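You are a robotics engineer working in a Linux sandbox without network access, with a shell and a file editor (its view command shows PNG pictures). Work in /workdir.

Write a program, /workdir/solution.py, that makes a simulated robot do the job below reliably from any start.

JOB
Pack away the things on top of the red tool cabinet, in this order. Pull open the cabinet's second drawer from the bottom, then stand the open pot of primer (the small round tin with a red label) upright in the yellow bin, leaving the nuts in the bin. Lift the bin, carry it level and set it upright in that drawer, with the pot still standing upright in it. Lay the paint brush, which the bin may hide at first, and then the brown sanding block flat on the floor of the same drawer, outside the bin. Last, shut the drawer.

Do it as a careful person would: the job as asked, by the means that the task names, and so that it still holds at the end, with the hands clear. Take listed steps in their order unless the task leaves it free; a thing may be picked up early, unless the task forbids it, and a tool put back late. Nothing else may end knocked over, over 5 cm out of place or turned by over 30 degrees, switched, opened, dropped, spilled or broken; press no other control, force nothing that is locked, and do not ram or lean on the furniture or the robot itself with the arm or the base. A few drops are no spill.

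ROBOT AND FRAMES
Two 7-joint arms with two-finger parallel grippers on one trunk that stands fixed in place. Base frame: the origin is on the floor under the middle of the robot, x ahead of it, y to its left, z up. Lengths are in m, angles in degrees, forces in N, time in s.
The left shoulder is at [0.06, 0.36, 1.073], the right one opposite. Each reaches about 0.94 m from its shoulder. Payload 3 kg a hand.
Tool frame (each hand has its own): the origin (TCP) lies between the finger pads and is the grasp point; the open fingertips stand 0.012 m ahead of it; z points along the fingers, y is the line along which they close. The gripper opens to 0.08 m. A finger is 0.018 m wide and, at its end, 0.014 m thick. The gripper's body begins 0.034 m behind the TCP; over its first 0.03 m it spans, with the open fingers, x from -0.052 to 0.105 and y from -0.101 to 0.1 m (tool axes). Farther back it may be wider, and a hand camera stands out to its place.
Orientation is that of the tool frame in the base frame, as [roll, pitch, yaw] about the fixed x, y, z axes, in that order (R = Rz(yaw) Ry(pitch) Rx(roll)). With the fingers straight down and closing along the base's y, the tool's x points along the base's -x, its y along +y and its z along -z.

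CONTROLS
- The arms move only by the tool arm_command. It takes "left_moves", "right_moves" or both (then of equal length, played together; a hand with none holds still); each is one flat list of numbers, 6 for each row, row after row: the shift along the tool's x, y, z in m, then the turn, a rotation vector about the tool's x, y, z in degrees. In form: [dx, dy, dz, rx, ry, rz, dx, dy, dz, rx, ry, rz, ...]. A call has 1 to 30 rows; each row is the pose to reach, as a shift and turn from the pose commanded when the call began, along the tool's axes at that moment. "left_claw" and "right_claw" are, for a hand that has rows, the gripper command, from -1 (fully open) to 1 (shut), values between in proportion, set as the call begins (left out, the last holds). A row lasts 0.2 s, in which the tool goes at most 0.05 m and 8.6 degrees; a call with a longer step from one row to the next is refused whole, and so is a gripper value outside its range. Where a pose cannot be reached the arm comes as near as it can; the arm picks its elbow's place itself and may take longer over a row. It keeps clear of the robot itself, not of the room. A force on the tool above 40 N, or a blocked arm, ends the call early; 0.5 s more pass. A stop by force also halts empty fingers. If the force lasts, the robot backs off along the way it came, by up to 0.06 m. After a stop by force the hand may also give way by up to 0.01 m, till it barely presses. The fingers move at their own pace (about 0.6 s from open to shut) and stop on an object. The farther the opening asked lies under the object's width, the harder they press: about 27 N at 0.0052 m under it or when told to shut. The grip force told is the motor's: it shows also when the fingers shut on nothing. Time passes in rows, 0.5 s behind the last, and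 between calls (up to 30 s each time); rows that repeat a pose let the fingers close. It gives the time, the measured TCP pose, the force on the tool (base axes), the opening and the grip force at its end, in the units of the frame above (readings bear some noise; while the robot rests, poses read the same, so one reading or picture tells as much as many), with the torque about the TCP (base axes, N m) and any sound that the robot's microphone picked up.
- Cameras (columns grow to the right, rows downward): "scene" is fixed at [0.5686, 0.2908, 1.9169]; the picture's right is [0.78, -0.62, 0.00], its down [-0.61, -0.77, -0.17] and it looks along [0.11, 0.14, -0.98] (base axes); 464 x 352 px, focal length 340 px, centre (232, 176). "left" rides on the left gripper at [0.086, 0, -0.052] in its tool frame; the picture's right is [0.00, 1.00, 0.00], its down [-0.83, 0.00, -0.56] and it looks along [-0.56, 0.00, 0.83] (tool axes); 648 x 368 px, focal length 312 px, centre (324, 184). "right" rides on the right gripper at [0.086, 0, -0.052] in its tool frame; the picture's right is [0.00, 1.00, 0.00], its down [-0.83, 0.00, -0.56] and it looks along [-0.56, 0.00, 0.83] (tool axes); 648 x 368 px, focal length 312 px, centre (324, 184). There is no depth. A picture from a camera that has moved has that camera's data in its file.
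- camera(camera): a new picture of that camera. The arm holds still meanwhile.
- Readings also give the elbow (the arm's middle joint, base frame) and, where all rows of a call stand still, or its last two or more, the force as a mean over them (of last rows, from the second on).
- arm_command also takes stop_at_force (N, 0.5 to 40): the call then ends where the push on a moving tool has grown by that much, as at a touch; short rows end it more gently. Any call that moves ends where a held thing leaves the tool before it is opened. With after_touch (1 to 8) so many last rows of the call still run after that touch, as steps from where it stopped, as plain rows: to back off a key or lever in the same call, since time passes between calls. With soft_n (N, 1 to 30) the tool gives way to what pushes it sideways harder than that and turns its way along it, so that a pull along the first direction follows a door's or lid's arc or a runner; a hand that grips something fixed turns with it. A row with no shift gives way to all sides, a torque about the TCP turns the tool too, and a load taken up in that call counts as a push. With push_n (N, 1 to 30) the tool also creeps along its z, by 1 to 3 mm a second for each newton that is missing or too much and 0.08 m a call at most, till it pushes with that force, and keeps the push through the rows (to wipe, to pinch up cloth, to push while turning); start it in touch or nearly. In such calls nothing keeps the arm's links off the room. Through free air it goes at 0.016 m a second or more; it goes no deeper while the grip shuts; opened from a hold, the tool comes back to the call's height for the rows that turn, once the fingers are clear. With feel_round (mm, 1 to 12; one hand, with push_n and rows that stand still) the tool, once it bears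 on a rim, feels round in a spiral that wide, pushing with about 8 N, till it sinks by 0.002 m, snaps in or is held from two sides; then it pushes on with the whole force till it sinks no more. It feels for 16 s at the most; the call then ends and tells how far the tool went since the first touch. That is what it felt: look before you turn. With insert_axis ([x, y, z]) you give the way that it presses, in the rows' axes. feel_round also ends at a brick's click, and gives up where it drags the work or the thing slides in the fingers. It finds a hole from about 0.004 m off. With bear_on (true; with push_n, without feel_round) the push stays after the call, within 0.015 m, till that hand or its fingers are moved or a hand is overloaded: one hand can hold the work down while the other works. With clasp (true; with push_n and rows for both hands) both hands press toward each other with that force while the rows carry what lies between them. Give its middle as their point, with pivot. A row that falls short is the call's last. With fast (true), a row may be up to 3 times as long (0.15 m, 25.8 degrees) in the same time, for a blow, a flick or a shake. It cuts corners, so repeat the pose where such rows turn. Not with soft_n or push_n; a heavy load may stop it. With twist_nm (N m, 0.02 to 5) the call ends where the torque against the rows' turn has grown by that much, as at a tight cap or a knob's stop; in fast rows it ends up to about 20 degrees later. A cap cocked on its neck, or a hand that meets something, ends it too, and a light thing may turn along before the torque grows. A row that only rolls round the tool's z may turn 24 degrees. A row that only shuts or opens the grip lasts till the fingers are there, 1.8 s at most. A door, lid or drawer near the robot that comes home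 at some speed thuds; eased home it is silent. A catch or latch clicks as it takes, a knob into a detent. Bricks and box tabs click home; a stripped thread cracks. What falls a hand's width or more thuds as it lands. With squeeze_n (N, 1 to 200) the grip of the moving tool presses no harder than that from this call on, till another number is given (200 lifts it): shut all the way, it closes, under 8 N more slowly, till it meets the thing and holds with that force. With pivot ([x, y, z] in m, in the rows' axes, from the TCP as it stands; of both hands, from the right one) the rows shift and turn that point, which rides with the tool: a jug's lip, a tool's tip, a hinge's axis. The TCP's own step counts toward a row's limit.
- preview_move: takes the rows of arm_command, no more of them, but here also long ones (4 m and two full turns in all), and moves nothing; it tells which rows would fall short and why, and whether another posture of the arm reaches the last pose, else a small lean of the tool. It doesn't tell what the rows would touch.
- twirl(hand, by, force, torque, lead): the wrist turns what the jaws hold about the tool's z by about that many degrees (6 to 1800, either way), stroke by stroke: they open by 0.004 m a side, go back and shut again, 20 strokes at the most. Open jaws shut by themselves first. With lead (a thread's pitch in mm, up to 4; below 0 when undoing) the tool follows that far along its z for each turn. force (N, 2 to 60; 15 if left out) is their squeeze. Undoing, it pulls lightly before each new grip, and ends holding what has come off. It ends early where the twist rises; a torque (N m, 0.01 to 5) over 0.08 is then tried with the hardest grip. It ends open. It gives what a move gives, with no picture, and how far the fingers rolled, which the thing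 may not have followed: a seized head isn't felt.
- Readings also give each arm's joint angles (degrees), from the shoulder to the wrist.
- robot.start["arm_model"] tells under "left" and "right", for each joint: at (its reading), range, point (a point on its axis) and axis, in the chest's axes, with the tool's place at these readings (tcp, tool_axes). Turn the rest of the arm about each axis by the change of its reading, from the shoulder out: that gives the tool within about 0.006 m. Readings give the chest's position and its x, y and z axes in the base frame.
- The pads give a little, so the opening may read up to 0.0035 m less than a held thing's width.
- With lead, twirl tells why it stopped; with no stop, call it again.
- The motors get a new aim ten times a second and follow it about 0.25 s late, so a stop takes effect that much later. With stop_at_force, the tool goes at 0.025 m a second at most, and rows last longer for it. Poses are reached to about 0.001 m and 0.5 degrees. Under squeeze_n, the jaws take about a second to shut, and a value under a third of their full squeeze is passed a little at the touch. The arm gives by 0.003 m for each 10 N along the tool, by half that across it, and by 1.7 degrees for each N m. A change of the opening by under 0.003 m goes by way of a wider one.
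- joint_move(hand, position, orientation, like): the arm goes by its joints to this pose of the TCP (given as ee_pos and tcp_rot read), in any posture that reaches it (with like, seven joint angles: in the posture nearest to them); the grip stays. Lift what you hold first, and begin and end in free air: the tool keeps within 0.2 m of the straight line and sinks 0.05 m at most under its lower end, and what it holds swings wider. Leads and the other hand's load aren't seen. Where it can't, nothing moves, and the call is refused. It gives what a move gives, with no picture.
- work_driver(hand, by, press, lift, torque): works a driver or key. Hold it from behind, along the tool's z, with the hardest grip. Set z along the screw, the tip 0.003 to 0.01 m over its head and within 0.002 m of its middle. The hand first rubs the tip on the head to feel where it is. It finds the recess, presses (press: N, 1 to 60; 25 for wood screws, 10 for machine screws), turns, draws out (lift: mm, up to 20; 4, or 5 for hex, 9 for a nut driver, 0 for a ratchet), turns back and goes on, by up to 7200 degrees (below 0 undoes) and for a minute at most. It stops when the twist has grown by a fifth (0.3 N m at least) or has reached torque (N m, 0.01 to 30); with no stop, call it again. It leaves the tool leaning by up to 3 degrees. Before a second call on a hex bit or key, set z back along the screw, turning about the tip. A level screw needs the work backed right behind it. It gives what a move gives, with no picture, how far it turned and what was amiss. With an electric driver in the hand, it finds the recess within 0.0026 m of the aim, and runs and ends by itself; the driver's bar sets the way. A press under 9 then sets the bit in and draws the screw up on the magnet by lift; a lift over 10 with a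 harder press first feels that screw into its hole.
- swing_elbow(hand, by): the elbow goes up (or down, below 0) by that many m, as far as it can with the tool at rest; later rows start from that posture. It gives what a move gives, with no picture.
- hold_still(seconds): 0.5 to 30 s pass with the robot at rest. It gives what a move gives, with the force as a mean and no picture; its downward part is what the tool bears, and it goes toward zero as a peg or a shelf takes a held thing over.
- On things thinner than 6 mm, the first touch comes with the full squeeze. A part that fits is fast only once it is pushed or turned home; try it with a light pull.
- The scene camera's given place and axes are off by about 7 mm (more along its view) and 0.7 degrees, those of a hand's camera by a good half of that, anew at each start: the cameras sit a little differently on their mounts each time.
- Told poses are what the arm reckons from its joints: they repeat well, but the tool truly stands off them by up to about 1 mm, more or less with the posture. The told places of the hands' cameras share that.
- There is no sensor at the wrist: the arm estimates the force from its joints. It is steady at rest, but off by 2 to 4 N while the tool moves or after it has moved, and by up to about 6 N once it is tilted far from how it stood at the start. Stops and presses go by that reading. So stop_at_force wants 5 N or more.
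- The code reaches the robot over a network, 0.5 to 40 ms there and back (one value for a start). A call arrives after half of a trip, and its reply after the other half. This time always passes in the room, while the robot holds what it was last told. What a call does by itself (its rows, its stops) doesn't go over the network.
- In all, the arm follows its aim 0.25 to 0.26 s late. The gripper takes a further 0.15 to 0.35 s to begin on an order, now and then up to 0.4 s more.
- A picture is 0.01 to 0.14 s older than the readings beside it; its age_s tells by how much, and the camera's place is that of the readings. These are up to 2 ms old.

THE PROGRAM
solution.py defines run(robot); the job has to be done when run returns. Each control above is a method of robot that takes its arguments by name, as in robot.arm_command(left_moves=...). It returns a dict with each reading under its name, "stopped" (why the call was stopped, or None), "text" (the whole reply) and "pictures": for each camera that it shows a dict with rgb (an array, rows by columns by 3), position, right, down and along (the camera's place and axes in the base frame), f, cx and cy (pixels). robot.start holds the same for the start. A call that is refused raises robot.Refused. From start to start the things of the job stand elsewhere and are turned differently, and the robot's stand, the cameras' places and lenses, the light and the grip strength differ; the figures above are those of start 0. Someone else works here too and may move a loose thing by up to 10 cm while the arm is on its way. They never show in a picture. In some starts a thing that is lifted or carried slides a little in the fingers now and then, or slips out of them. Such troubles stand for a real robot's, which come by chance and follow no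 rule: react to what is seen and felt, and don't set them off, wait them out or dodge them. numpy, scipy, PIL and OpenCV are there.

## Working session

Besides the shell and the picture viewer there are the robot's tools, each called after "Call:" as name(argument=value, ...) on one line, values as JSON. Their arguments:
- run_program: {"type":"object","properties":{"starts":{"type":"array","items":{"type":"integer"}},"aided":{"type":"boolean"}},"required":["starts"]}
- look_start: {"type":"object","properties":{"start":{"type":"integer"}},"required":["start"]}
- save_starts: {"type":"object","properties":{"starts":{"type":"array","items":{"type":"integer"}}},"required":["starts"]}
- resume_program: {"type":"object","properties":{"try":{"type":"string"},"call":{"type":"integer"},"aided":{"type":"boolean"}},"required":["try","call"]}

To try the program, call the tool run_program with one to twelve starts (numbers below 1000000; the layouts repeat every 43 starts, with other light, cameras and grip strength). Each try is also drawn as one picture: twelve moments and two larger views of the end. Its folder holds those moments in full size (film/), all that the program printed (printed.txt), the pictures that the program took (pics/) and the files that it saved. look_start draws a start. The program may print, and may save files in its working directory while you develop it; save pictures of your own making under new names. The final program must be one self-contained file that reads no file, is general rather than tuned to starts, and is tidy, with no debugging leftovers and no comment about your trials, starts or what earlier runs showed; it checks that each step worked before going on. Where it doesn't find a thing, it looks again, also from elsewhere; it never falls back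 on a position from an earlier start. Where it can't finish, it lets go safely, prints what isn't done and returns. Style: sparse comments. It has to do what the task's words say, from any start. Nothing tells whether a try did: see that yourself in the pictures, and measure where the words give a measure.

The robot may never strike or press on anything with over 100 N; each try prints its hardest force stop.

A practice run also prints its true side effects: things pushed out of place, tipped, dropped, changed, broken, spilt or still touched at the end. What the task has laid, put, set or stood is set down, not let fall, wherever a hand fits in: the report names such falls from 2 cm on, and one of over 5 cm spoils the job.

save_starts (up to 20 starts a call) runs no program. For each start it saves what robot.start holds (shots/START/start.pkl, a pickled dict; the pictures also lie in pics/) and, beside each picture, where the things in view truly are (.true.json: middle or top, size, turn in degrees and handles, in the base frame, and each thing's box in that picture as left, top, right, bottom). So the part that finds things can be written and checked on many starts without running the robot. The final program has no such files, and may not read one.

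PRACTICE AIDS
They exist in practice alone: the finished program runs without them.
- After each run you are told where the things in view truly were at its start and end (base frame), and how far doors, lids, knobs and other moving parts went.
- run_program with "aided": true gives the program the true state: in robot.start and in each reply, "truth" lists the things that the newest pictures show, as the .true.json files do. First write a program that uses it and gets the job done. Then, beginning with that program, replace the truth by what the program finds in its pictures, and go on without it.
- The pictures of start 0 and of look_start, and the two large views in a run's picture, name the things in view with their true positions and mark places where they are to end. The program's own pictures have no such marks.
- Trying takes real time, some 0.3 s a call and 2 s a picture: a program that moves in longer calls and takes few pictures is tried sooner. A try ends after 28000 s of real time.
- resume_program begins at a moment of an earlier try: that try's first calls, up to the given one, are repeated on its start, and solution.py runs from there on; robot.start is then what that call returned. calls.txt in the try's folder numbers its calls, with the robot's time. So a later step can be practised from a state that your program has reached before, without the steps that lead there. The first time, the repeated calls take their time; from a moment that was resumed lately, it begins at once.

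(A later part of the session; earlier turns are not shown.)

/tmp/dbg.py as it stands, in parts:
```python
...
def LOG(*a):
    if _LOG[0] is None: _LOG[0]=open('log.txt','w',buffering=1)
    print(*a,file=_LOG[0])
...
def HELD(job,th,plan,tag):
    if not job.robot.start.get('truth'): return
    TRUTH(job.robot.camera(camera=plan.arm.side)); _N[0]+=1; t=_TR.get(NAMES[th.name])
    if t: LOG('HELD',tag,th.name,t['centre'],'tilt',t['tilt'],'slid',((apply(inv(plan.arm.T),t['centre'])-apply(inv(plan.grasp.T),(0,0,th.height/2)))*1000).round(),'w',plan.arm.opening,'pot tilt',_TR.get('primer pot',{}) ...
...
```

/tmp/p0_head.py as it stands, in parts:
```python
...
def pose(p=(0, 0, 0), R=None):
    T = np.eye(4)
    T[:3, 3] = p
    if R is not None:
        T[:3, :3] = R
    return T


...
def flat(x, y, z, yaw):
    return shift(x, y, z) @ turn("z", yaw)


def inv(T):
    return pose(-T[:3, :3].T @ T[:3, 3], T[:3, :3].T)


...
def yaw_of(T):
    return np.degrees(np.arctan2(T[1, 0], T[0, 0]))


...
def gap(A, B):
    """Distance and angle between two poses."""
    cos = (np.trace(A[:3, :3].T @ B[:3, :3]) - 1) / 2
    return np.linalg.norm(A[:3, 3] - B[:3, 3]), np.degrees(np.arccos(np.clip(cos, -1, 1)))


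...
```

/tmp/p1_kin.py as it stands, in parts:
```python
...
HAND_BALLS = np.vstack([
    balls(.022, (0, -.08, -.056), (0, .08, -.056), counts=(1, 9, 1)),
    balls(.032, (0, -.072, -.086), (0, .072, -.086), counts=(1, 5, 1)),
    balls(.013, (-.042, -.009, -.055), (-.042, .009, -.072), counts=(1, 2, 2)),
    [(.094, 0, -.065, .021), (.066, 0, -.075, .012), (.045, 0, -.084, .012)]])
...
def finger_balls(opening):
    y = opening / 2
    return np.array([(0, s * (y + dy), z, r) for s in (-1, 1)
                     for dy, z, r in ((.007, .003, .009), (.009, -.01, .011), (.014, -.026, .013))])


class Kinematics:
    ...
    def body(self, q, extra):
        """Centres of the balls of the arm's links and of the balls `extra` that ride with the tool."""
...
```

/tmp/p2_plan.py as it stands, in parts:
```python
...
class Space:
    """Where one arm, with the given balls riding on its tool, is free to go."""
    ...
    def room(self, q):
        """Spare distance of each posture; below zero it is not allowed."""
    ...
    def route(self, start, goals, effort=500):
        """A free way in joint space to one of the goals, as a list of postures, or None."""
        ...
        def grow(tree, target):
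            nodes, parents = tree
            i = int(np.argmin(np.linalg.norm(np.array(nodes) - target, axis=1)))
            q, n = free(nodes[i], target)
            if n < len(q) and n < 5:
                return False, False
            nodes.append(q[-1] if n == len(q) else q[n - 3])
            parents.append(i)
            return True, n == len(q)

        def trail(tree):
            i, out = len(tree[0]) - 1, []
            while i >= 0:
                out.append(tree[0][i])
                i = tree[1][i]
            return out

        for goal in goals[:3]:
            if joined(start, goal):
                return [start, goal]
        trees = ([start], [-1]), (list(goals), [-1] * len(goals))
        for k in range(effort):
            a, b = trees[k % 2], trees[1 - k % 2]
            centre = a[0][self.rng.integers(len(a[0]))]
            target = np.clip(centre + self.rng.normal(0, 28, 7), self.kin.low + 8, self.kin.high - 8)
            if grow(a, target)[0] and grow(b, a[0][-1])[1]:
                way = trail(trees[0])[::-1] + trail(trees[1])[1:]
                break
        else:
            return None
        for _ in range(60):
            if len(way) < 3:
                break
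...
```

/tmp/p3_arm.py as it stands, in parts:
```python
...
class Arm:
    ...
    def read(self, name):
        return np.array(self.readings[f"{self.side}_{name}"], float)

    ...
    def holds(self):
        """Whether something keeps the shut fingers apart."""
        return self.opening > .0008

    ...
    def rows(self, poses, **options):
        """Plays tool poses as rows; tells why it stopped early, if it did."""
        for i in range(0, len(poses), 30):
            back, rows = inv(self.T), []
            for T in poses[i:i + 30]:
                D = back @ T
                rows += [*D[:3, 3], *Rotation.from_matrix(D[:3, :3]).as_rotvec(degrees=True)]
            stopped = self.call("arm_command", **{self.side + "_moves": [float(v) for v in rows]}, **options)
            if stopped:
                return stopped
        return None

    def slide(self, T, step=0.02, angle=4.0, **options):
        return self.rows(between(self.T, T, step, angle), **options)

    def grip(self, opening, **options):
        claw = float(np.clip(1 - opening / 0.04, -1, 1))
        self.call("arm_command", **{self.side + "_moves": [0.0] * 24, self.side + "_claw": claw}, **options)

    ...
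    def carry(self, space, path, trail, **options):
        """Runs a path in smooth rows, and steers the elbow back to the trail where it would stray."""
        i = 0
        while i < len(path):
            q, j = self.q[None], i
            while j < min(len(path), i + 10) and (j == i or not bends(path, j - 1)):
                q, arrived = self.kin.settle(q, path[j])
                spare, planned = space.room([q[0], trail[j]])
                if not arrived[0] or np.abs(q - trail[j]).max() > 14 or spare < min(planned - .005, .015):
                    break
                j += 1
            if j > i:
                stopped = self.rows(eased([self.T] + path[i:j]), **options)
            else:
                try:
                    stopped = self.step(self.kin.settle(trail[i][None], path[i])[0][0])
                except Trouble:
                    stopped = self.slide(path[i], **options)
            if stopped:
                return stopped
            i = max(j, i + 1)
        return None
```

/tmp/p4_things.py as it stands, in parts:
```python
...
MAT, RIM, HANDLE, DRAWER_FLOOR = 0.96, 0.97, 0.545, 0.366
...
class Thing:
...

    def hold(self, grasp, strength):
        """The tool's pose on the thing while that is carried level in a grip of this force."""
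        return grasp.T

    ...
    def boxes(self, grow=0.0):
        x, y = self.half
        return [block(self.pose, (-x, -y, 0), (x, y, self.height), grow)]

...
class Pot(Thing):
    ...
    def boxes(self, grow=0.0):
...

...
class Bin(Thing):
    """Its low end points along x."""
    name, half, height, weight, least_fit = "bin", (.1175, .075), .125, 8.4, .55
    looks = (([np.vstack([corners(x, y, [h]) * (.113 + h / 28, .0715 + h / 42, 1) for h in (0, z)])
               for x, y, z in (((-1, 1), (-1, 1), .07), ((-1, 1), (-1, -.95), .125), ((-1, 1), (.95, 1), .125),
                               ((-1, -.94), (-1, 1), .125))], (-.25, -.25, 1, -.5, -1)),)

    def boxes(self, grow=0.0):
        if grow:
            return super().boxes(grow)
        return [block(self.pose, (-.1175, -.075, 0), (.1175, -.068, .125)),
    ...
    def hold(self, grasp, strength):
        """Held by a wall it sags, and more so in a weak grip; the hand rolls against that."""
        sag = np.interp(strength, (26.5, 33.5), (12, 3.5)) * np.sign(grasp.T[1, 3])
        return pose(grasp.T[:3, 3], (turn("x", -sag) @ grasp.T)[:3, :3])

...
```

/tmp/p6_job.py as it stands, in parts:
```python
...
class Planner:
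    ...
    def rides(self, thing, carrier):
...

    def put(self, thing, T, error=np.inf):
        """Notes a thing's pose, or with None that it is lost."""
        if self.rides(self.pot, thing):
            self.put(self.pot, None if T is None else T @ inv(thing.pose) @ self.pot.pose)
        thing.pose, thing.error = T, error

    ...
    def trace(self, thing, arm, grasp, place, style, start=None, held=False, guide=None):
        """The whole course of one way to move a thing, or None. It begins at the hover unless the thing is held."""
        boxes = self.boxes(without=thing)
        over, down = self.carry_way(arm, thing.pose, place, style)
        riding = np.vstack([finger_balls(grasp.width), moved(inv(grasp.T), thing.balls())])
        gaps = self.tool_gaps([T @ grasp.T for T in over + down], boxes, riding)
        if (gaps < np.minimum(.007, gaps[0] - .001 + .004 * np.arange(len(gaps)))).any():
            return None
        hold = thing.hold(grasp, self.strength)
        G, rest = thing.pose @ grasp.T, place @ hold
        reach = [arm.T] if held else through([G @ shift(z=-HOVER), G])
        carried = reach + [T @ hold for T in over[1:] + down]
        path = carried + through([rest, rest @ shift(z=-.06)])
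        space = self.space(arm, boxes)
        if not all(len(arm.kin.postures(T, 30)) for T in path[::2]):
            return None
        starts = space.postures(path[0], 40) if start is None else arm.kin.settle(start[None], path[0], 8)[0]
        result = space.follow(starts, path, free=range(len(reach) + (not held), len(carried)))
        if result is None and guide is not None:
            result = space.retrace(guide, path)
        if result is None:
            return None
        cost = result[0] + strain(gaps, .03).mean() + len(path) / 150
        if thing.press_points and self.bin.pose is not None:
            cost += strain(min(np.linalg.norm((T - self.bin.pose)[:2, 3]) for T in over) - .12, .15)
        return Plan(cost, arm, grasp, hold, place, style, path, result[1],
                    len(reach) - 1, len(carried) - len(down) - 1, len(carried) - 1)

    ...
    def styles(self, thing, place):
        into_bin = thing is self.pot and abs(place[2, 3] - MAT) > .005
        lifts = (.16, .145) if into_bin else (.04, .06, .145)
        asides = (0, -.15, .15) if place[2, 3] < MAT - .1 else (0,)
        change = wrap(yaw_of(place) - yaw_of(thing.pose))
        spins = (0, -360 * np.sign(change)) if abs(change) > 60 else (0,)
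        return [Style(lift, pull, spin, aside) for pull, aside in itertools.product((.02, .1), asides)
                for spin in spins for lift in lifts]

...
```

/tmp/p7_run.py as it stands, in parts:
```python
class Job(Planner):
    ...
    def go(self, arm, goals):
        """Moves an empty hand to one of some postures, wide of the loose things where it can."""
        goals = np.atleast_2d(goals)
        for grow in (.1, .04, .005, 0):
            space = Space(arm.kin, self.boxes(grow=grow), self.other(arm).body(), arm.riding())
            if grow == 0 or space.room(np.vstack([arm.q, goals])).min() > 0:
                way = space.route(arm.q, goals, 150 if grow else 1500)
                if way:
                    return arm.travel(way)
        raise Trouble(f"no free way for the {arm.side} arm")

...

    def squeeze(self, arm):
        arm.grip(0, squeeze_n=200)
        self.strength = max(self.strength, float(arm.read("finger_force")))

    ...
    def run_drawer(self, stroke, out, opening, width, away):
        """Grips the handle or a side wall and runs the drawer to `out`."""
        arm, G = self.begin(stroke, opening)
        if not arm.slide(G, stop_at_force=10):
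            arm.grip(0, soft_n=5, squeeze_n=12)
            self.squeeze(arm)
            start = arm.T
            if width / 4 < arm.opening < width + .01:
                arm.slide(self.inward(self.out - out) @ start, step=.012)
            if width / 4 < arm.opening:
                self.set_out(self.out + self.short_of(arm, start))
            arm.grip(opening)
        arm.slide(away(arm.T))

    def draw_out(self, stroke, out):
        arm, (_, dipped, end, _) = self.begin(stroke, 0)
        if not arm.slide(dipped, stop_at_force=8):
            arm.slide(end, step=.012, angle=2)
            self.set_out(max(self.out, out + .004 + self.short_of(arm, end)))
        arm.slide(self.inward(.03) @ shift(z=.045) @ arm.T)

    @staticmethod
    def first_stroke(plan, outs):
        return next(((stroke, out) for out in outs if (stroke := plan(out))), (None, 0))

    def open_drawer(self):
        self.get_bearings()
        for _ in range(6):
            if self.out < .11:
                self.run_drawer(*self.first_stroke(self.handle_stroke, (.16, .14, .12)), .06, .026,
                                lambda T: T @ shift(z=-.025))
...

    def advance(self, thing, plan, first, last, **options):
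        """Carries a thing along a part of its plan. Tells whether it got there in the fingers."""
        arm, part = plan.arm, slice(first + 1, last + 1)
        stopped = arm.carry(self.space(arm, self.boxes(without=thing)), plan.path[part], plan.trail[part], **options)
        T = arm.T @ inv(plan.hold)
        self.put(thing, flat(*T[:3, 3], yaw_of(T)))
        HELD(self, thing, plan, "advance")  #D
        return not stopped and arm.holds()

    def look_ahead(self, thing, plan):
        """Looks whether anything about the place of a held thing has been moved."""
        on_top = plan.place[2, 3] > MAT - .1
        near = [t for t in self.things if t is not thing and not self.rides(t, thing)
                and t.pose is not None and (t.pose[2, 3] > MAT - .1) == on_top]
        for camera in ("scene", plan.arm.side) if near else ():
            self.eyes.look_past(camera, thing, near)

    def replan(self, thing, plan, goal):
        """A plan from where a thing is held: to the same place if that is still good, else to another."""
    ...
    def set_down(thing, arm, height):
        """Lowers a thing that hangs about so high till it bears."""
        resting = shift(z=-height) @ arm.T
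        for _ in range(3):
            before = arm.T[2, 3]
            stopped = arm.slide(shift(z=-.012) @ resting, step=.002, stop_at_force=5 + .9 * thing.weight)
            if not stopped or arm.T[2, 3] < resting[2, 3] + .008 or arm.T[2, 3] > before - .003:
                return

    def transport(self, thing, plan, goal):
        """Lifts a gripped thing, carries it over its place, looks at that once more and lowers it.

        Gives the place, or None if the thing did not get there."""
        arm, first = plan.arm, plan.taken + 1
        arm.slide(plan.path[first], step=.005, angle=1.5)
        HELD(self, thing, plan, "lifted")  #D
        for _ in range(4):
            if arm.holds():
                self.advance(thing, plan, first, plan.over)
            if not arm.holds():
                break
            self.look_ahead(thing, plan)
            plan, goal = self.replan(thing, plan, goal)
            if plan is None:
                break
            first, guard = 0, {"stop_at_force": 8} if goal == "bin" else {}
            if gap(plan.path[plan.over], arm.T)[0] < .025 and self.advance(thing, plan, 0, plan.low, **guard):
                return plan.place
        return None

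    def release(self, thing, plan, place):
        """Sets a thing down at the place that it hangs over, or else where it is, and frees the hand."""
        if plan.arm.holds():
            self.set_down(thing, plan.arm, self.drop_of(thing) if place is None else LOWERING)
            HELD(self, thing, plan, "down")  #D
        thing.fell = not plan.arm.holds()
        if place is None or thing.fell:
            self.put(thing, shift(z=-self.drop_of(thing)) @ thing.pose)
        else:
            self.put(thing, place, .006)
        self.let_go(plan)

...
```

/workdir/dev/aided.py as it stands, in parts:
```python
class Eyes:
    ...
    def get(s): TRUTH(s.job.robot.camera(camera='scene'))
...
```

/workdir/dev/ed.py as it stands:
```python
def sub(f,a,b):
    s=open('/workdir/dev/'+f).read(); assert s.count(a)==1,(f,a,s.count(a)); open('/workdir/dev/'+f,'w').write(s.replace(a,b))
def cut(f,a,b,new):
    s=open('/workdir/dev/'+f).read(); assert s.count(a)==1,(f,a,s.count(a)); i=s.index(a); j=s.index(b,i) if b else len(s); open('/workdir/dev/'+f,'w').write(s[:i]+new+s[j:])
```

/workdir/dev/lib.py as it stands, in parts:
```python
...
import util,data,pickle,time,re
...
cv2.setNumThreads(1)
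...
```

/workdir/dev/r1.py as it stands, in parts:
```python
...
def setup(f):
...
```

```bash
cd /workdir; cat dev/r1.py | head -40; tail -12 runs/033_start167/log.txt | cut -c1-220; grep -n "CAB" runs/033_start167/log.txt; cat dev/fake.py | head -80
```

```text
exec(open('/workdir/dev/lib.py').read())
import glob
from multiprocessing import Pool
exec(open('p6_job.py').read())
NAMES=data.NAMES
class A:
    def __init__(s,side,rd,kin): s.side,s.readings,s.kin=side,rd,kin
for n in ('read','q','T','opening','riding','body'): setattr(A,n,Arm.__dict__[n])
KIN={h:Kinematics(h,util.start(0)) for h in SIDES}
LOGS=[]
def SIGHT(th,found): LOGS.extend((th.name,n,s) for n,s in found)
def CHECK(*a): pass
def setup(f):
    d=pickle.load(open(f,'rb'))
    if d['cab'] is None: return None,None,None
    job=Planner([A(h,d['rd'],KIN[h]) for h in SIDES],[Pot(),Bin(),Brush(),Block()]); job.cabinet=d['cab']; job.out=d['out']
    for t in job.things: t.pose,t.error=d['belief'][t.name]
    e=Eyes.__new__(Eyes); e.job=job; e.corrections={d['cam']:d['corr']}; e.picture=lambda c:d['pic']
    return d,job,e
def one(f):
    d,job,e=setup(f)
    if d is None or 'primer pot' not in d['truth'] or job.bin.pose is None: return
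    P=tpose(d['truth'],job.pot); B=tpose(d['truth'],job.bin)
    if np.linalg.norm((P-B)[:3,3])>.04 or np.linalg.norm((B-job.bin.pose)[:3,3])>.03 or 'primer pot' not in d['seen']: return
    if job.pot.pose is None: job.pot.pose=P
    LOGS.clear(); seen=e.update(e.view(d['cam']),[job.bin,job.pot])
    s=[s for n,k,s in LOGS if n=='pot' and k=='near']
    if not s: return
    s=s[0]
    return f,d['cam'],B[2,3]<.5,job.pot in seen,job.pot.pose is None,s.fit,s.shown,s.clear,None if s.pose is None else np.linalg.norm((s.pose-P)[:2,3])
if __name__=='__main__':
    F=sorted(glob.glob('/workdir/runs/02[6-9]*/d*.pkl'))
    with Pool(2) as p: R=[r for r in p.map(one,F) if r]
    for cam,low in itertools.product(('scene','hand'),(False,True)):
        S=[r for r in R if (r[1]=='scene')==(cam=='scene') and r[2]==low]; G=[r for r in S if r[3]]
        if G: print(cam,low,len(S),'seen',len(G),'lost',sum(r[4] for r in S),*[np.percentile([r[i] for r in G],[0,10,50,90,100]).round(3) for i in (5,6,7,8)])
    print([(r[0][14:],)+tuple(np.round(r[5:8],2).tolist()) for r in R if not r[3] and (r[6]>.25 or r[4])])
  #45 94.0 l joint dq 0.2 p[0.49, -0.307, 0.867] F[1.3, -0.2, 4.1] T[0.03, 0.32, 0.04] w0.0801 0.1 q[67, 50, -6, 90, -135, 46, -56] 
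  #46 95.8 l joint dq 1.0 p[0.502, -0.341, 1.02] F[1.8, -0.6, 4.6] T[-0.01, 0.38, 0.1] w0.0801 0.0 q[66, 41, -5, 86, -129, 45, -55] 
  #47 97.6 l joint dq 1.6 p[0.601, -0.25, 1.138] F[2.1, -0.6, 4.1] T[-0.23, 0.4, 0.09] w0.0801 0.0 q[60, 33, -6, 86, -113, 53, -47] 
  #48 98.7 l joint dq 1.9 p[0.666, -0.127, 1.234] F[0.5, -0.3, 3.3] T[-0.32, 0.3, 0.16] w0.0801 0.0 q[54, 24, -6, 86, -97, 61, -40] 
  #49 99.9 l joint dq 1.8 p[0.691, 0.008, 1.302] F[2.0, 1.1, 3.1] T[-0.41, 0.31, 0.04] w0.0801 0.2 q[49, 16, -8, 86, -82, 70, -31] 
  #50 101.8 l joint dq 1.3 p[0.68, 0.132, 1.347] F[1.4, -0.5, 2.4] T[-0.27, 0.27, 0.1] w0.0801 0.1 q[43, 8, -9, 86, -66, 77, -24] 
  #51 103.6 l joint dq 0.2 p[0.641, 0.231, 1.374] F[0.9, 1.6, 2.0] T[-0.43, 0.2, 0.06] w0.0801 0.1 q[39, 0, -12, 86, -50, 85, -16] 
  #52 105.0 l joint dq 0.8 p[0.525, 0.31, 1.368] F[1.8, -0.9, 0.6] T[-0.07, 0.18, 0.22] w0.0801 0.0 q[30, -18, -9, 99, -31, 93, -9] 
  #53 107.0 l joint dq 1.0 p[0.394, 0.334, 1.353] F[1.9, -0.2, 0.4] T[-0.13, 0.09, 0.27] w0.0801 0.1 q[22, -38, -8, 112, -12, 100, -2] 
  #54 108.3 l joint dq 0.7 p[0.266, 0.315, 1.332] F[1.6, 0.1, -0.9] T[0.02, 0.19, 0.12] w0.0801 0.1 q[14, -56, -6, 125, 7, 108, 6] 
  #55 109.7 l joint dq 0.3 p[0.237, 0.313, 1.199] F[1.9, -2.2, 1.1] T[0.15, 0.24, 0.09] w0.0801 0.1 q[15, -70, 0, 150, 0, 100, 0] 
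  #56 111.0 r arm_c moves=4 claw=-1.0 p[0.236, -0.313, 1.2] F[-1.1, -2.0, 2.2] T[0.06, -0.08, -0.08] w0.0801 0.0 q[15, -70, 0, 150, 0, 100, 0] 
3:CAB find [0.613 0.103] 0.2 [1. 1. 1. 1.] err [4.6 2.7] 0.15
9:CAB find [0.613 0.104] 0.1 [1. 1. 1. 1.] err [4.5 3.6] 0.13
14:CAB measure [0.611 0.104] -0.1 [0.62 1.   0.85 1.  ] err [3.5 4.1] -0.10
import sys,time,io,contextlib,traceback,os
sys.path.insert(0,'/workdir/dev'); os.environ['OMP_NUM_THREADS']='1'; os.environ['OPENBLAS_NUM_THREADS']='1'
import numpy as np, util
src=''.join(open('/workdir/dev/'+f).read() for f in 'p0_head.py p1_kin.py p2_plan.py p3_arm.py p4_things.py p6_job.py p7_run.py dbg.py aided.py'.split())
open('/tmp/fk_%d.py'%os.getpid(),'w').write(src); exec(compile(src,'/tmp/fk_%d.py'%os.getpid(),'exec'))
class Fake:
    class Refused(Exception): pass
    def __init__(s,n,jolt=None):
        s.start=util.start(n); T=util.truth(n); s.kin={h:Kinematics(h,s.start) for h in SIDES}
        s.q={h:np.array(s.start[h+'_joint angles'],float) for h in SIDES}; s.w={h:.08 for h in SIDES}
        o,a=util.cab(n); s.C=flat(*o,0,a); s.out=0; s.things=[Pot(),Bin(),Brush(),Block()]; s.held={}; s.clock=0; s.calls=0; s.minroom=1; s.tt=T
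        for th in s.things:
            t=T[NAMES[th.name]]; th.pose=flat(*t['centre'][:2],MAT,t['yaw']-90*(th.name=='bin'))
        s.start['truth']=s.truth(); s.jolt=jolt; s.rng=np.random.default_rng(n)
    def truth(s):
        d=dict(s.tt['fifth tool cabinet drawer']); d['now']=s.out; d['handles']=[apply(s.C,(-s.out,0,.538))]; d['axis']=-s.C[:3,0]
        return [d]+[dict(name=NAMES[t.name],centre=(t.pose[:3,3]+UP*t.height/2).round(4).tolist(),yaw=round(yaw_of(t.pose)+90*(t.name=='bin'),1),tilt=0) for t in s.things]
    def reply(s,stopped=None):
        s.calls+=1; r=dict(clock=round(s.clock,1),stopped=stopped,text='',pictures={})
        for h in SIDES:
            T=s.kin[h].tool(s.q[h]); r.update({h+'_ee_pos':T[:3,3],h+'_tcp_rot':Rotation.from_matrix(T[:3,:3]).as_euler('xyz',degrees=True),h+'_joint angles':s.q[h],h+'_grip_width':round(s.w[h],4),h+'_ft_force':[0,0,0],h+'_ft_torque':[0,0,0],h+'_finger_force':float(os.environ.get('STRENGTH',35))})
        return r
    def camera(s,camera): return dict(s.reply(),truth=s.truth())
    def hold_still(s,seconds): return s.reply()
    def inbin(s): return np.linalg.norm(s.things[0].pose[:3,3]-s.things[1].pose[:3,3])<.05
    def setout(s,out):
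        for t in s.things:
            if t.pose[2,3]<.5: t.pose=shift(*s.C[:3,0]*(s.out-out))@t.pose
        s.out=out
    def put(s,h,q,drag=False):
        A=s.kin[h].tool(s.q[h]); s.q[h]=q; T=s.kin[h].tool(q); hd=s.held.get(h)
        if hd=='handle': s.setout(s.out-(T[:3,3]-A[:3,3])@s.C[:3,0])
        elif hd:
            th,g=hd; new=T@inv(g)
            if th.name=='bin': new=flat(*(T[:3,3]-flat(0,0,0,yaw_of(new))[:3,:3]@g[:3,3]),yaw_of(new))
            if th.name=='bin' and s.inbin(): s.things[0].pose=new@inv(th.pose)@s.things[0].pose
            th.pose=new
        elif s.w[h]<.001:
            tips=apply(inv(s.C)@T,[(x,0,z) for x in(-.009,.009) for z in (.012,0,-.012,-.024)]); tips=tips[(tips[:,2]<.558)&(tips[:,2]>.5)]
            if len(tips):
                if tips[:,0].mean()>.02-s.out and s.out>.05: s.setout(max(s.out,.044-tips[:,0].min()))
                else:
                    s.setout(max(0,min(s.out,-.004-tips[:,0].max())))
                    if tips[:,0].max()>-.003: return 'touch'
            tip=apply(T,(-.009,0,.012))
            for th in s.things[2:]:
                l=apply(inv(th.pose),tip)
                if (np.abs(l[:2])<th.half).all() and l[2]<th.height+(.002 if drag else -.001):
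                    if drag: th.pose=shift(*(tip-apply(A,(-.009,0,.012)))*(1,1,0))@th.pose
                    elif T[2,3]<A[2,3]: return 'touch'
        o='left' if h=='right' else 'right'; c,r,_=s.kin[o].body(s.q[o],HAND_BALLS)
        bx=furniture(s.C,s.out)+[b for t in s.things if not(hd and hd!='handle' and (hd[0] is t or (hd[0].name=='bin' and t.name=='pot'))) for b in t.boxes()]
        room=Space(s.kin[h],bx,np.column_stack([c[0],r]),HAND_BALLS).room(q)[0]
        if room<min(-.004,s.minroom): print('TIGHT %.3f'%room,h,q.round(),T[:3,3].round(3))
        s.minroom=min(s.minroom,room)
        if hd and hd!='handle':
            z=hd[0].pose[2,3]; base=DRAWER_FLOOR if z<.6 else (MAT+.012*(hd[0].name=='pot' and s.inbin()))
            if -.02<z-base<0 and T[2,3]<A[2,3] and (z<.6 or apply(inv(s.C),hd[0].pose[:3,3])[0]>.03): return 'touch'
    def joint_move(s,hand,position,orientation,like):
        s.clock+=1.3
        for q in np.linspace(s.q[hand],like,5)[1:]: s.put(hand,q)
        return s.reply()
    def arm_command(s,**k):
        h='left' if 'left_moves' in k else 'right'; T0=s.kin[h].tool(s.q[h]); rows=np.reshape(k[h+'_moves'],(-1,6)); s.clock+=.5+.2*len(rows)
        if h+'_claw' in k:
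            w=(1-k[h+'_claw'])*.04
            if w<.001 and s.w[h]>.001:
                if np.abs(apply(inv(s.C),T0[:3,3])[[0,2]]-(-s.out,HANDLE)).max()<.01: s.held[h]='handle'; w=.026
                if np.abs(np.abs(apply(inv(s.C),T0[:3,3])[1:])-(WALL,.494)).max()<.005: s.held[h]='handle'; w=.006
                for th in s.things:
                    g=inv(th.pose)@T0
                    for G in th.grasps():
                        if (np.linalg.norm(G.T[:3,3]-g[:3,3])<.006 or th.name=='pot' and abs(np.hypot(*g[:2,3])-.05)<.004 and .05<g[2,3]<.072): s.held[h]=(th,g); w=G.width
            elif w>s.w[h] and h in s.held:
                hd=s.held.pop(h)
                if hd!='handle':
                    th=hd[0]; z=th.pose[2,3]; th.pose=flat(*th.pose[:2,3],DRAWER_FLOOR if z<.6 else (MAT+.012*(th.name=='pot' and s.inbin())),yaw_of(th.pose))
            s.w[h]=w
        prev=T0
        for r in rows:
```

```bash
cd /workdir; sed -n 20,46p runs/033_start167/log.txt | cut -c1-200; cat > dev/r2.py <<'E'
exec(open('/workdir/dev/r1.py').read().split('def one')[0])
import time
d,job,e=setup('/workdir/runs/033_start167/d020_scene.pkl' if os.path.exists('/workdir/runs/033_start167/d020_scene.pkl') else sorted(glob.glob('/workdir/runs/033_start167/d*scene.pkl'))[-1])
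job.out=.158
L,R=job.arms
q=np.array([42,78,9,117,-136,97,-85.]); goal=np.array([15,-70,0,150,0,100,0.])
for seed in range(12):
    sp=Space(L.kin,job.boxes(),R.body(np.array([15,-70,0,150,0,100,0.])),np.vstack([HAND_BALLS,finger_balls(.06)])); sp.rng=np.random.default_rng(seed)
    t=time.time(); w=sp.route(q,goal,1500); print(seed,sp.room([q,goal]).round(3),None if w is None else len(w),'%.1f'%(time.time()-t))
    if w and seed<3: print(np.round(w))
E
cd dev; python r2.py
```

```text
SEE #21 s pot+ n1.00/0.89/0.47 4mm 0d | bin+ n0.95/0.87 3mm -0d | brush+ n0.99/0.82 6mm -2d | block+ n0.99/0.90 5mm -0d
  #22 34.0 l arm_c moves=4 claw=-0.5 p[0.237, 0.312, 1.2] F[0.8, -0.1, 1.8] T[-0.13, 0.17, 0.04] w0.0599 0.1 q[14, -70, 0, 150, 0, 100, 0] 
  #23 35.9 l joint dq 0.2 p[0.358, 0.326, 1.168] F[-1.8, 0.8, 1.2] T[-0.28, -0.1, -0.06] w0.0599 0.1 q[10, -42, 14, 144, -24, 89, -6] 
  #24 36.9 l joint dq 1.3 p[0.417, 0.308, 1.14] F[-0.6, 1.4, 0.5] T[-0.32, 0.08, 0.08] w0.0599 0.2 q[9, -29, 19, 142, -37, 84, -8] 
  #25 38.0 l joint dq 1.7 p[0.471, 0.27, 1.093] F[-0.1, 1.3, 0.1] T[-0.29, 0.03, 0.01] w0.0599 0.1 q[8, -16, 25, 139, -49, 79, -11] 
  #26 39.3 l joint dq 5.0 p[0.509, 0.218, 1.026] F[1.3, 0.4, 0.4] T[-0.35, 0.13, 0.06] w0.0599 0.1 q[9, -2, 28, 136, -61, 74, -13] 
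  #27 40.3 l joint dq 0.4 p[0.529, 0.163, 0.96] F[2.0, 0.6, 1.8] T[-0.46, 0.36, 0.28] w0.0599 0.2 q[3, 10, 37, 133, -72, 70, -17] 
  #28 41.4 l joint dq 0.2 p[0.527, 0.102, 0.893] F[1.3, -1.3, 2.6] T[-0.26, 0.37, 0.19] w0.0599 0.0 q[2, 22, 41, 131, -83, 65, -20] 
  #29 42.6 l joint dq 1.3 p[0.554, 0.096, 0.779] F[2.7, -1.0, 3.1] T[-0.36, 0.47, 0.18] w0.0599 0.0 q[7, 40, 32, 123, -99, 64, -32] 
  #30 43.8 l joint dq 2.1 p[0.543, 0.108, 0.64] F[2.4, 0.6, 3.0] T[-0.35, 0.48, 0.11] w0.0599 0.0 q[12, 58, 24, 114, -114, 62, -43] 
  #31 45.1 l joint dq 3.0 p[0.559, 0.13, 0.582] F[2.9, 0.3, 3.8] T[-0.46, 0.51, 0.14] w0.0599 0.1 q[21, 68, 14, 108, -129, 72, -65] 
  #32 46.3 l joint dq 2.4 p[0.568, 0.132, 0.54] F[2.4, 0.4, 3.2] T[-0.35, 0.44, -0.01] w0.0599 0.0 q[29, 79, 6, 102, -144, 82, -88] 
  #33 47.2 l joint dq 1.1 p[0.572, 0.104, 0.551] F[1.6, 0.5, 3.2] T[-0.22, 0.4, -0.04] w0.0599 0.0 q[30, 80, 7, 101, -148, 86, -95] 
  #34 49.3 l arm_c moves=2 stop_at_force=10 p[0.611, 0.105, 0.545] F[1.3, 0.8, 4.5] T[-0.37, 0.47, 0.03] w0.0599 0.2 q[34, 82, 1, 94, -146, 79, -94] 
  #35 53.2 l arm_c moves=4 claw=1.0 soft_n=5 squeeze_n=12 p[0.611, 0.104, 0.543] F[0.2, -0.4, -1.9] T[-0.03, 0.14, 0.12] w0.0274 10.5 q[33, 81, 2, 94, -146, 76, -93] 
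  #36 54.5 l arm_c moves=4 claw=1.0 squeeze_n=200 p[0.611, 0.104, 0.543] F[-1.1, -0.5, -1.8] T[0.07, 0.03, 0.19] w0.0266 39.7 q[33, 81, 1, 94, -146, 77, -93] 
  #37 57.9 l arm_c moves=14 p[0.452, 0.104, 0.543] F[5.4, -5.4, -12.1] T[0.42, -0.47, 0.35] w0.0263 37.9 q[41, 79, 8, 114, -137, 95, -87] 
  #38 60.0 l arm_c moves=4 claw=-0.5 p[0.452, 0.104, 0.543] F[2.3, 0.3, 4.8] T[-0.28, 0.64, 0.04] w0.0602 0.0 q[41, 79, 8, 113, -137, 95, -87] 
  #39 60.9 l arm_c moves=2 p[0.426, 0.105, 0.551] F[2.5, 0.5, 5.8] T[-0.21, 0.68, -0.03] w0.0602 0.0 q[42, 78, 9, 117, -136, 97, -85] 
  #40 80.2 l arm_c moves=4 claw=-1.0 p[0.426, 0.105, 0.551] F[2.1, 0.6, 6.1] T[-0.32, 0.71, -0.06] w0.0801 0.0 q[42, 78, 9, 117, -136, 97, -85] 
  #41 88.7 l joint dq 0.3 p[0.43, 0.101, 0.546] F[1.2, 0.2, 4.8] T[-0.26, 0.65, 0.11] w0.0801 0.0 q[44, 77, 7, 117, -136, 94, -82] 
  #42 90.1 l joint dq 0.8 p[0.451, -0.03, 0.554] F[2.5, -0.5, 3.5] T[-0.04, 0.48, 0.08] w0.0801 0.1 q[57, 73, -1, 107, -141, 70, -70] 
  #43 91.3 l joint dq 0.5 p[0.427, -0.165, 0.596] F[2.2, -0.4, 3.3] T[-0.09, 0.35, -0.08] w0.0801 0.2 q[68, 68, -7, 97, -147, 48, -59] 
  #44 93.0 l joint dq 0.6 p[0.464, -0.247, 0.722] F[1.9, 0.6, 3.3] T[-0.09, 0.35, -0.13] w0.0801 0.0 q[67, 59, -6, 93, -141, 48, -58] 
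  #45 94.0 l joint dq 0.2 p[0.49, -0.307, 0.867] F[1.3, -0.2, 4.1] T[0.03, 0.32, 0.04] w0.0801 0.1 q[67, 50, -6, 90, -135, 46, -56] 
  #46 95.8 l joint dq 1.0 p[0.502, -0.341, 1.02] F[1.8, -0.6, 4.6] T[-0.01, 0.38, 0.1] w0.0801 0.0 q[66, 41, -5, 86, -129, 45, -55] 
  #47 97.6 l joint dq 1.6 p[0.601, -0.25, 1.138] F[2.1, -0.6, 4.1] T[-0.23, 0.4, 0.09] w0.0801 0.0 q[60, 33, -6, 86, -113, 53, -47] 
0 [0.009 0.06 ] 9 5.0
[[  42.   78.    9.  117. -136.   97.  -85.]
 [  42.   78.    8.  117. -136.   97.  -85.]
 [  63.   83.   -3.  109. -144.   99.  -85.]
 [  75.   87.   -7.   98. -144.  103.  -89.]
 [  75.   84.   -9.   98. -144.  104.  -90.]
 [  70.   62.   -6.   88. -143.  127.  -96.]
 [  70.   61.   -6.   88. -143.  127.  -96.]
 [  10.  -67.    7.  151.   -5.   93.   -3.]
 [  15.  -70.    0.  150.    0.  100.    0.]]
1 [0.009 0.06 ] 6 4.6
[[  42.   78.    9.  117. -136.   97.  -85.]
 [  31.   77.   -1.  127. -126.   91.  -79.]
 [  30.   76.   -1.  127. -125.   91.  -79.]
 [  25.   73.    2.  129. -121.   89.  -79.]
 [  -0.   43.   13.  136.  -86.   85.  -54.]
 [  15.  -70.    0.  150.    0.  100.    0.]]
2 [0.009 0.06 ] None 8.6
3 [0.009 0.06 ] 9 1.7
4 [0.009 0.06 ] 8 7.3
5 [0.009 0.06 ] None 7.6
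6 [0.009 0.06 ] 5 5.4
7 [0.009 0.06 ] 13 2.1
8 [0.009 0.06 ] 6 1.5
9 [0.009 0.06 ] 7 1.1
10 [0.009 0.06 ] 9 2.8
11 [0.009 0.06 ] 8 4.0
```

```bash
cd /workdir/dev; cat > r3.py <<'E'
exec(open('/workdir/dev/r1.py').read().split('def one')[0])
import time,sys
d,job,e=setup('/workdir/runs/033_start167/d020_scene.pkl' if os.path.exists('/workdir/runs/033_start167/d020_scene.pkl') else sorted(glob.glob('/workdir/runs/033_start167/d*scene.pkl'))[-1])
job.out=.158
L,R=job.arms
q=np.array([42,78,9,117,-136,97,-85.]); goal=np.array([15,-70,0,150,0,100,0.])
src=open('p2_plan.py').read()
V={'base':[], 'mix':[('normal(0, 28, 7)','normal(0, self.rng.choice([12, 28]), 7)')],
 'short':[('n < 5:','n < 3:'),('q[n - 3]','q[n - 2]')],
 'both':[('n < 5:','n < 3:'),('q[n - 3]','q[n - 2]'),('normal(0, 28, 7)','normal(0, self.rng.choice([12, 28]), 7)')],
 'small':[('a, b = trees[k % 2], trees[1 - k % 2]','a, b = sorted(trees, key=lambda tree: len(tree[0]))')],
 'small2':[('a, b = trees[k % 2], trees[1 - k % 2]','a, b = sorted(trees, key=lambda tree: len(tree[0]), reverse=k % 4 == 0)'),('normal(0, 28, 7)','normal(0, self.rng.choice([12, 28]), 7)')]}
def one(name):
    s=src
    for a,b in V[name]: assert a in s; s=s.replace(a,b)
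    G=dict(globals()); exec(s,G); res=[]
    for seed in range(16):
        sp=G['Space'](L.kin,job.boxes(),R.body(np.array([15,-70,0,150,0,100,0.])),np.vstack([HAND_BALLS,finger_balls(.06)])); sp.rng=np.random.default_rng(seed)
        t=time.process_time(); w=sp.route(q,goal,8000); res.append((time.process_time()-t,np.nan if w is None else np.abs(np.diff(w,axis=0)).max(1).sum()))
    res=np.array(res); return name,np.sort(res[:,0]).round(1),np.nanmean(res[:,1]).round(),np.isnan(res[:,1]).sum()
with Pool(2) as p:
    for r in p.imap(one,V): print(*r)
E
timeout 570 python r3.py; nproc
```

```text
base [ 0.8  1.   1.4  1.5  1.7  2.   2.8  3.9  4.6  4.7  5.2  6.9  7.2  9.1
 11.2 11.4] 209.0 0
mix [ 1.3  1.6  2.4  2.6  3.6  3.8  3.9  4.   7.   7.3  7.9  8.5  9.   9.2
 11.1 11.5] 227.0 0
short [0.4 1.  1.1 1.7 1.7 1.8 2.4 2.5 2.8 2.8 3.3 3.5 5.3 5.6 6.  6.3] 204.0 0
both [0.5 0.9 1.2 1.4 2.1 2.5 2.9 3.  5.8 5.9 6.2 6.6 7.8 8.2 9.  9.3] 194.0 0
small [0.9 0.9 1.  1.1 1.1 1.2 1.4 1.6 1.7 1.9 1.9 2.1 2.4 2.4 2.8 3.5] 242.0 0
small2 [0.8 0.8 0.9 0.9 0.9 1.  1.1 1.4 1.4 1.5 1.9 2.  2.1 2.3 2.3 2.9] 229.0 0
2
```

```bash
cd /workdir/dev; cat > /tmp/e.py <<'E'
exec(open('/workdir/dev/ed.py').read())
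sub('p2_plan.py','''        for k in range(effort):
            a, b = trees[k % 2], trees[1 - k % 2]
''','''        for _ in range(effort):
            a, b = sorted(trees, key=lambda tree: len(tree[0]))
''')
sub('p7_run.py','150 if grow else 1500','200 if grow else 6000')
sub('p3_arm.py','''            if stopped:
                return stopped
            i = max(j, i + 1)
        return None''','''            if stopped or not self.holds():
                return False
            i = max(j, i + 1)
        return True''')
sub('p3_arm.py','''        """Runs a path in smooth rows, and steers the elbow back to the trail where it would stray."""''',
'''        """Carries a load along a path in smooth rows, steering the elbow back to the trail where it would stray.

        Tells whether it got to the end in the fingers."""''')
sub('p4_things.py','''    def hold(self, grasp, strength):
        """The tool's pose on the thing while that is carried level in a grip of this force."""''','''    def hold(self, grasp, firmness):
        """The tool's pose on the thing while that is carried level in a grip of so many times its weight."""''')
sub('p4_things.py','''    def hold(self, grasp, strength):
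        """Held''','''    def hold(self, grasp, firmness):
        """Held''')
sub('p4_things.py','np.interp(strength, (26.5, 33.5), (12, 3.5))','np.interp(firmness, (3.15, 4.0), (12, 3.5))')
sub('p4_things.py','.125, 8.4, .55','.125, 4.9, .55')
sub('p6_job.py','thing.hold(grasp, self.strength)','thing.hold(grasp, self.strength / self.weight_of(thing))')
sub('p6_job.py','''    def put(self, thing, T''','''    def weight_of(self, thing):
        return thing.weight + self.pot.weight * self.rides(self.pot, thing)

    def put(self, thing, T''')
sub('p6_job.py','lifts = (.16, .145) if into_bin else (.04, .06, .145)','lifts = (.17, .145) if into_bin else (.06, .04, .145) if thing is self.bin else (.04, .06, .145)')
sub('p7_run.py','''    def squeeze(self, arm):
        arm.grip(0, squeeze_n=200)''','''    def squeeze(self, arm, **options):
        arm.grip(0, squeeze_n=200, **options)''')
sub('p7_run.py','''            self.squeeze(arm)
            start = arm.T''','''            self.squeeze(arm, soft_n=5)
            start = arm.T''')
cut('p7_run.py','    def advance(self','    def look_ahead','''    def note_held(self, thing, plan):
        T = plan.arm.T @ inv(plan.hold)
        self.put(thing, flat(*T[:3, 3], yaw_of(T)))

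    def lift(self, thing, plan):
        """Raises a gripped thing. Tells whether it came along; a heavy one has to be felt."""
        arm, weight = plan.arm, self.weight_of(thing)
        before = arm.read("ft_force")[2]
        stopped = arm.slide(plan.path[plan.taken + 1], step=.005, angle=1.5)
        self.note_held(thing, plan)
        HELD(self, thing, plan, "lifted")  #D
        return not stopped and arm.holds() and (weight < 3 or before - arm.read("ft_force")[2] > .3 * weight)

    def advance(self, thing, plan, first, last, **options):
        """Carries a thing along a part of its plan, either way. Tells whether it got there in the fingers."""
        way = 1 if last >= first else -1
        part, space = slice(first + way, last + way, way), self.space(plan.arm, self.boxes(without=thing))
        arrived = plan.arm.carry(space, plan.path[part], plan.trail[part], **options)
        self.note_held(thing, plan)
        HELD(self, thing, plan, "advance")  #D
        return arrived

''')
sub('p7_run.py','''    @staticmethod
    def set_down(thing, arm, height):''','''    def set_down(self, thing, arm, height):''')
sub('p7_run.py','5 + .9 * thing.weight','5 + .9 * self.weight_of(thing)')
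cut('p7_run.py','''        arm, first = plan.arm, plan.taken + 1
''','    def release','''        arm, lifted = plan.arm, plan.taken + 1
        if not self.lift(thing, plan):
            LOG("NOT LIFTED")  #D
            return None
        if not self.advance(thing, plan, lifted, plan.over):
            if arm.holds():
                reached = np.argmin([gap(T, arm.T)[0] for T in plan.path[lifted:plan.over + 1]])
                LOG("BACK")  #D
                self.advance(thing, plan, lifted + reached, lifted)
            return None
        for _ in range(4):
            self.look_ahead(thing, plan)
            plan, goal = self.replan(thing, plan, goal)
            if plan is None:
                break
            guard = {"stop_at_force": 8} if goal == "bin" else {}
            if gap(plan.path[plan.over], arm.T)[0] < .025 and self.advance(thing, plan, 0, plan.low, **guard):
                return plan.place
            if not arm.holds() or not self.advance(thing, plan, 0, plan.over):
                break
        return None

''')
E
python /tmp/e.py; sed -n 80,120p fake.py; cat ev.sh; cat fin.py; bash mk.sh
```

```text
        for r in rows:
            T=T0@pose(r[:3],Rotation.from_rotvec(r[3:],degrees=True).as_matrix()); d,a=gap(prev,T); prev=T
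            if d>.05 or a>8.6: raise s.Refused('long row')
            q,ok=s.kin[h].settle(s.q[h][None],T,6)
            if not ok[0] or s.kin[h].slack(q[0])<0: print('SHORT',h,q[0].round(),ok); break
            if s.put(h,q[0],'push_n' in k) and 'stop_at_force' in k: return s.reply('touch')
        return s.reply()
def one(n,verbose=False):
    f=Fake(n); buf=io.StringIO(); _LOG[0]=buf; _N[0]=0; t=time.process_time(); res='ok'
    with contextlib.redirect_stdout(buf):
        try: run(f)
        except Trouble as e: res='TROUBLE '+str(e)
        except Exception: res='CRASH '+traceback.format_exc()
    txt=buf.getvalue(); res=res if 'Stopped' not in txt else txt[txt.index('Stopped'):][:90]; open('/tmp/fake_%d.txt'%n,'w').write(txt)
    return f'{n}: {res} calls {f.calls} clock {f.clock:.0f} cpu {time.process_time()-t:.0f} room {f.minroom:.3f} plans {txt.count("PLAN ")-txt.count("REPLAN")} drags {txt.count("push_n")} short {txt.count("SHORT")} outs {[l.split()[2] for l in txt.splitlines() if l.startswith("OUT")]} replans {txt.count("REPLAN")} failed {txt.count("FAILED")} depth {[l.split("]")[0].split()[-1] for l in txt.splitlines() if l.startswith(("PLAN pot","PLAN bin"))]} end {f.out:.3f}'
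if __name__=='__main__':
    from multiprocessing import Pool
    L=[int(a) for a in sys.argv[1:]] or range(43)
    with Pool(2) as p:
        for r in p.imap(one,L): print(r,flush=True)
# usage: ev.sh RUNPREFIX : notable events per try
for d in /workdir/runs/$1_start*; do echo "== $d $(cut -c1-110 $d/printed.txt | tail -1) clock $(tail -1 $d/calls.txt | cut -d' ' -f2)"; grep -vE "^SEE.* pot. [^|]* (1[5-9]|2[0-2])mm 0d WRONG" $d/log.txt | grep -E "passed its limit|dq ([3-9][0-9]|1[0-9][0-9])\.|WRONG|LOST|SEARCH|FAILED|REPLAN|REFUSED|left the tool|DRAG|^PLAN|blocked|short|^HELD.* w 0.0 |^HELD.*tilt ([7-9]|[1-9][0-9])" | sed -E 's/ T\[[^]]*\]//; s/ q\[[^]]*\]//; s/^PLAN ([a-z ]*) (left|right) cost ([0-9.]*) .*place \[ *([-0-9.]*) +([-0-9.]*) +([-0-9.]*) *\].*/P \1 \2 \3 \4 \5 \6/' | cut -c1-${2:-170} | awk '/^(P |DRAG)/{printf "%s; ",$0; n=1; next} {if(n)print ""; n=0; print} END{if(n)print ""}'; done
# true state at the last scene picture with the drawer wide open (aided runs)
exec(open('/workdir/dev/lib.py').read())
import glob
for r in sorted(glob.glob('/workdir/runs/%s_start*'%sys.argv[1])):
    ds=[pickle.load(open(f,'rb')) for f in sorted(glob.glob(r+'/d*_scene.pkl'))]
    d=[d for d in ds if d['out']>.3][-1]; T=d['truth']; o=[]
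    if not T: continue
    for n in ('primer pot','nut bin','paint brush','sanding block'):
        t=T[n]; o.append('%s %s t%d%s'%(n[-5:].strip(),apply(inv(d['cab']),t['centre']).round(3).tolist(),t['tilt'],'' if n in d['seen'] else '?'))
    tl=[int(x) for x in re.findall(r'HELD \w+ bin .*? tilt (\d+)',open(r+'/log.txt').read())]
    print(r[14:],*o,'carry tilt',max(tl,default=None))
1988 ../solution.py
```

```bash
cd /workdir/dev; python - <<'E'
exec(open('/workdir/dev/ed.py').read())
sub('fake.py',"h+'_ft_force':[0,0,0]","h+'_ft_force':[0,0,-9*(s.held.get(h,'handle')!='handle' and s.held[h][0].pose[2,3]>MAT+.003)]")
E
STRENGTH=28 timeout 560 python fake.py 28 38 39 40 0 14 30 34 | cut -c1-220
```

```text
28: ok calls 287 clock 373 cpu 95 room -0.005 plans 4 drags 1 short 0 outs ['0.160', '0.369', '0.220', '0.000'] replans 0 failed 0 depth ['0.057', '0.102'] end 0.000
38: ok calls 322 clock 413 cpu 36 room 0.007 plans 6 drags 2 short 0 outs ['0.160', '0.369', '0.000'] replans 0 failed 0 depth ['0.103', '0.057', '0.102'] end 0.000
39: ok calls 267 clock 355 cpu 31 room 0.005 plans 4 drags 1 short 0 outs ['0.160', '0.369', '0.220', '0.000'] replans 0 failed 0 depth ['0.057', '0.102'] end 0.000
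40: ok calls 305 clock 399 cpu 39 room 0.003 plans 5 drags 1 short 0 outs ['0.160', '0.369', '0.220', '0.000'] replans 0 failed 0 depth ['0.102', '0.057', '0.102'] end 0.000
0: ok calls 240 clock 318 cpu 36 room 0.007 plans 5 drags 0 short 0 outs ['0.160', '0.369', '0.000'] replans 0 failed 0 depth ['0.058', '0.057', '0.102'] end 0.000
14: ok calls 267 clock 354 cpu 38 room 0.001 plans 5 drags 0 short 0 outs ['0.160', '0.369', '0.000'] replans 0 failed 0 depth ['0.066', '0.057', '0.102'] end 0.000
30: ok calls 299 clock 382 cpu 36 room 0.002 plans 5 drags 0 short 0 outs ['0.160', '0.369', '0.220', '0.000'] replans 0 failed 0 depth ['0.102', '0.057', '0.102'] end 0.000
34: ok calls 276 clock 367 cpu 38 room 0.010 plans 6 drags 0 short 0 outs ['0.160', '0.369', '0.000'] replans 0 failed 0 depth ['0.102', '0.062', '0.057', '0.102'] end 0.000
```

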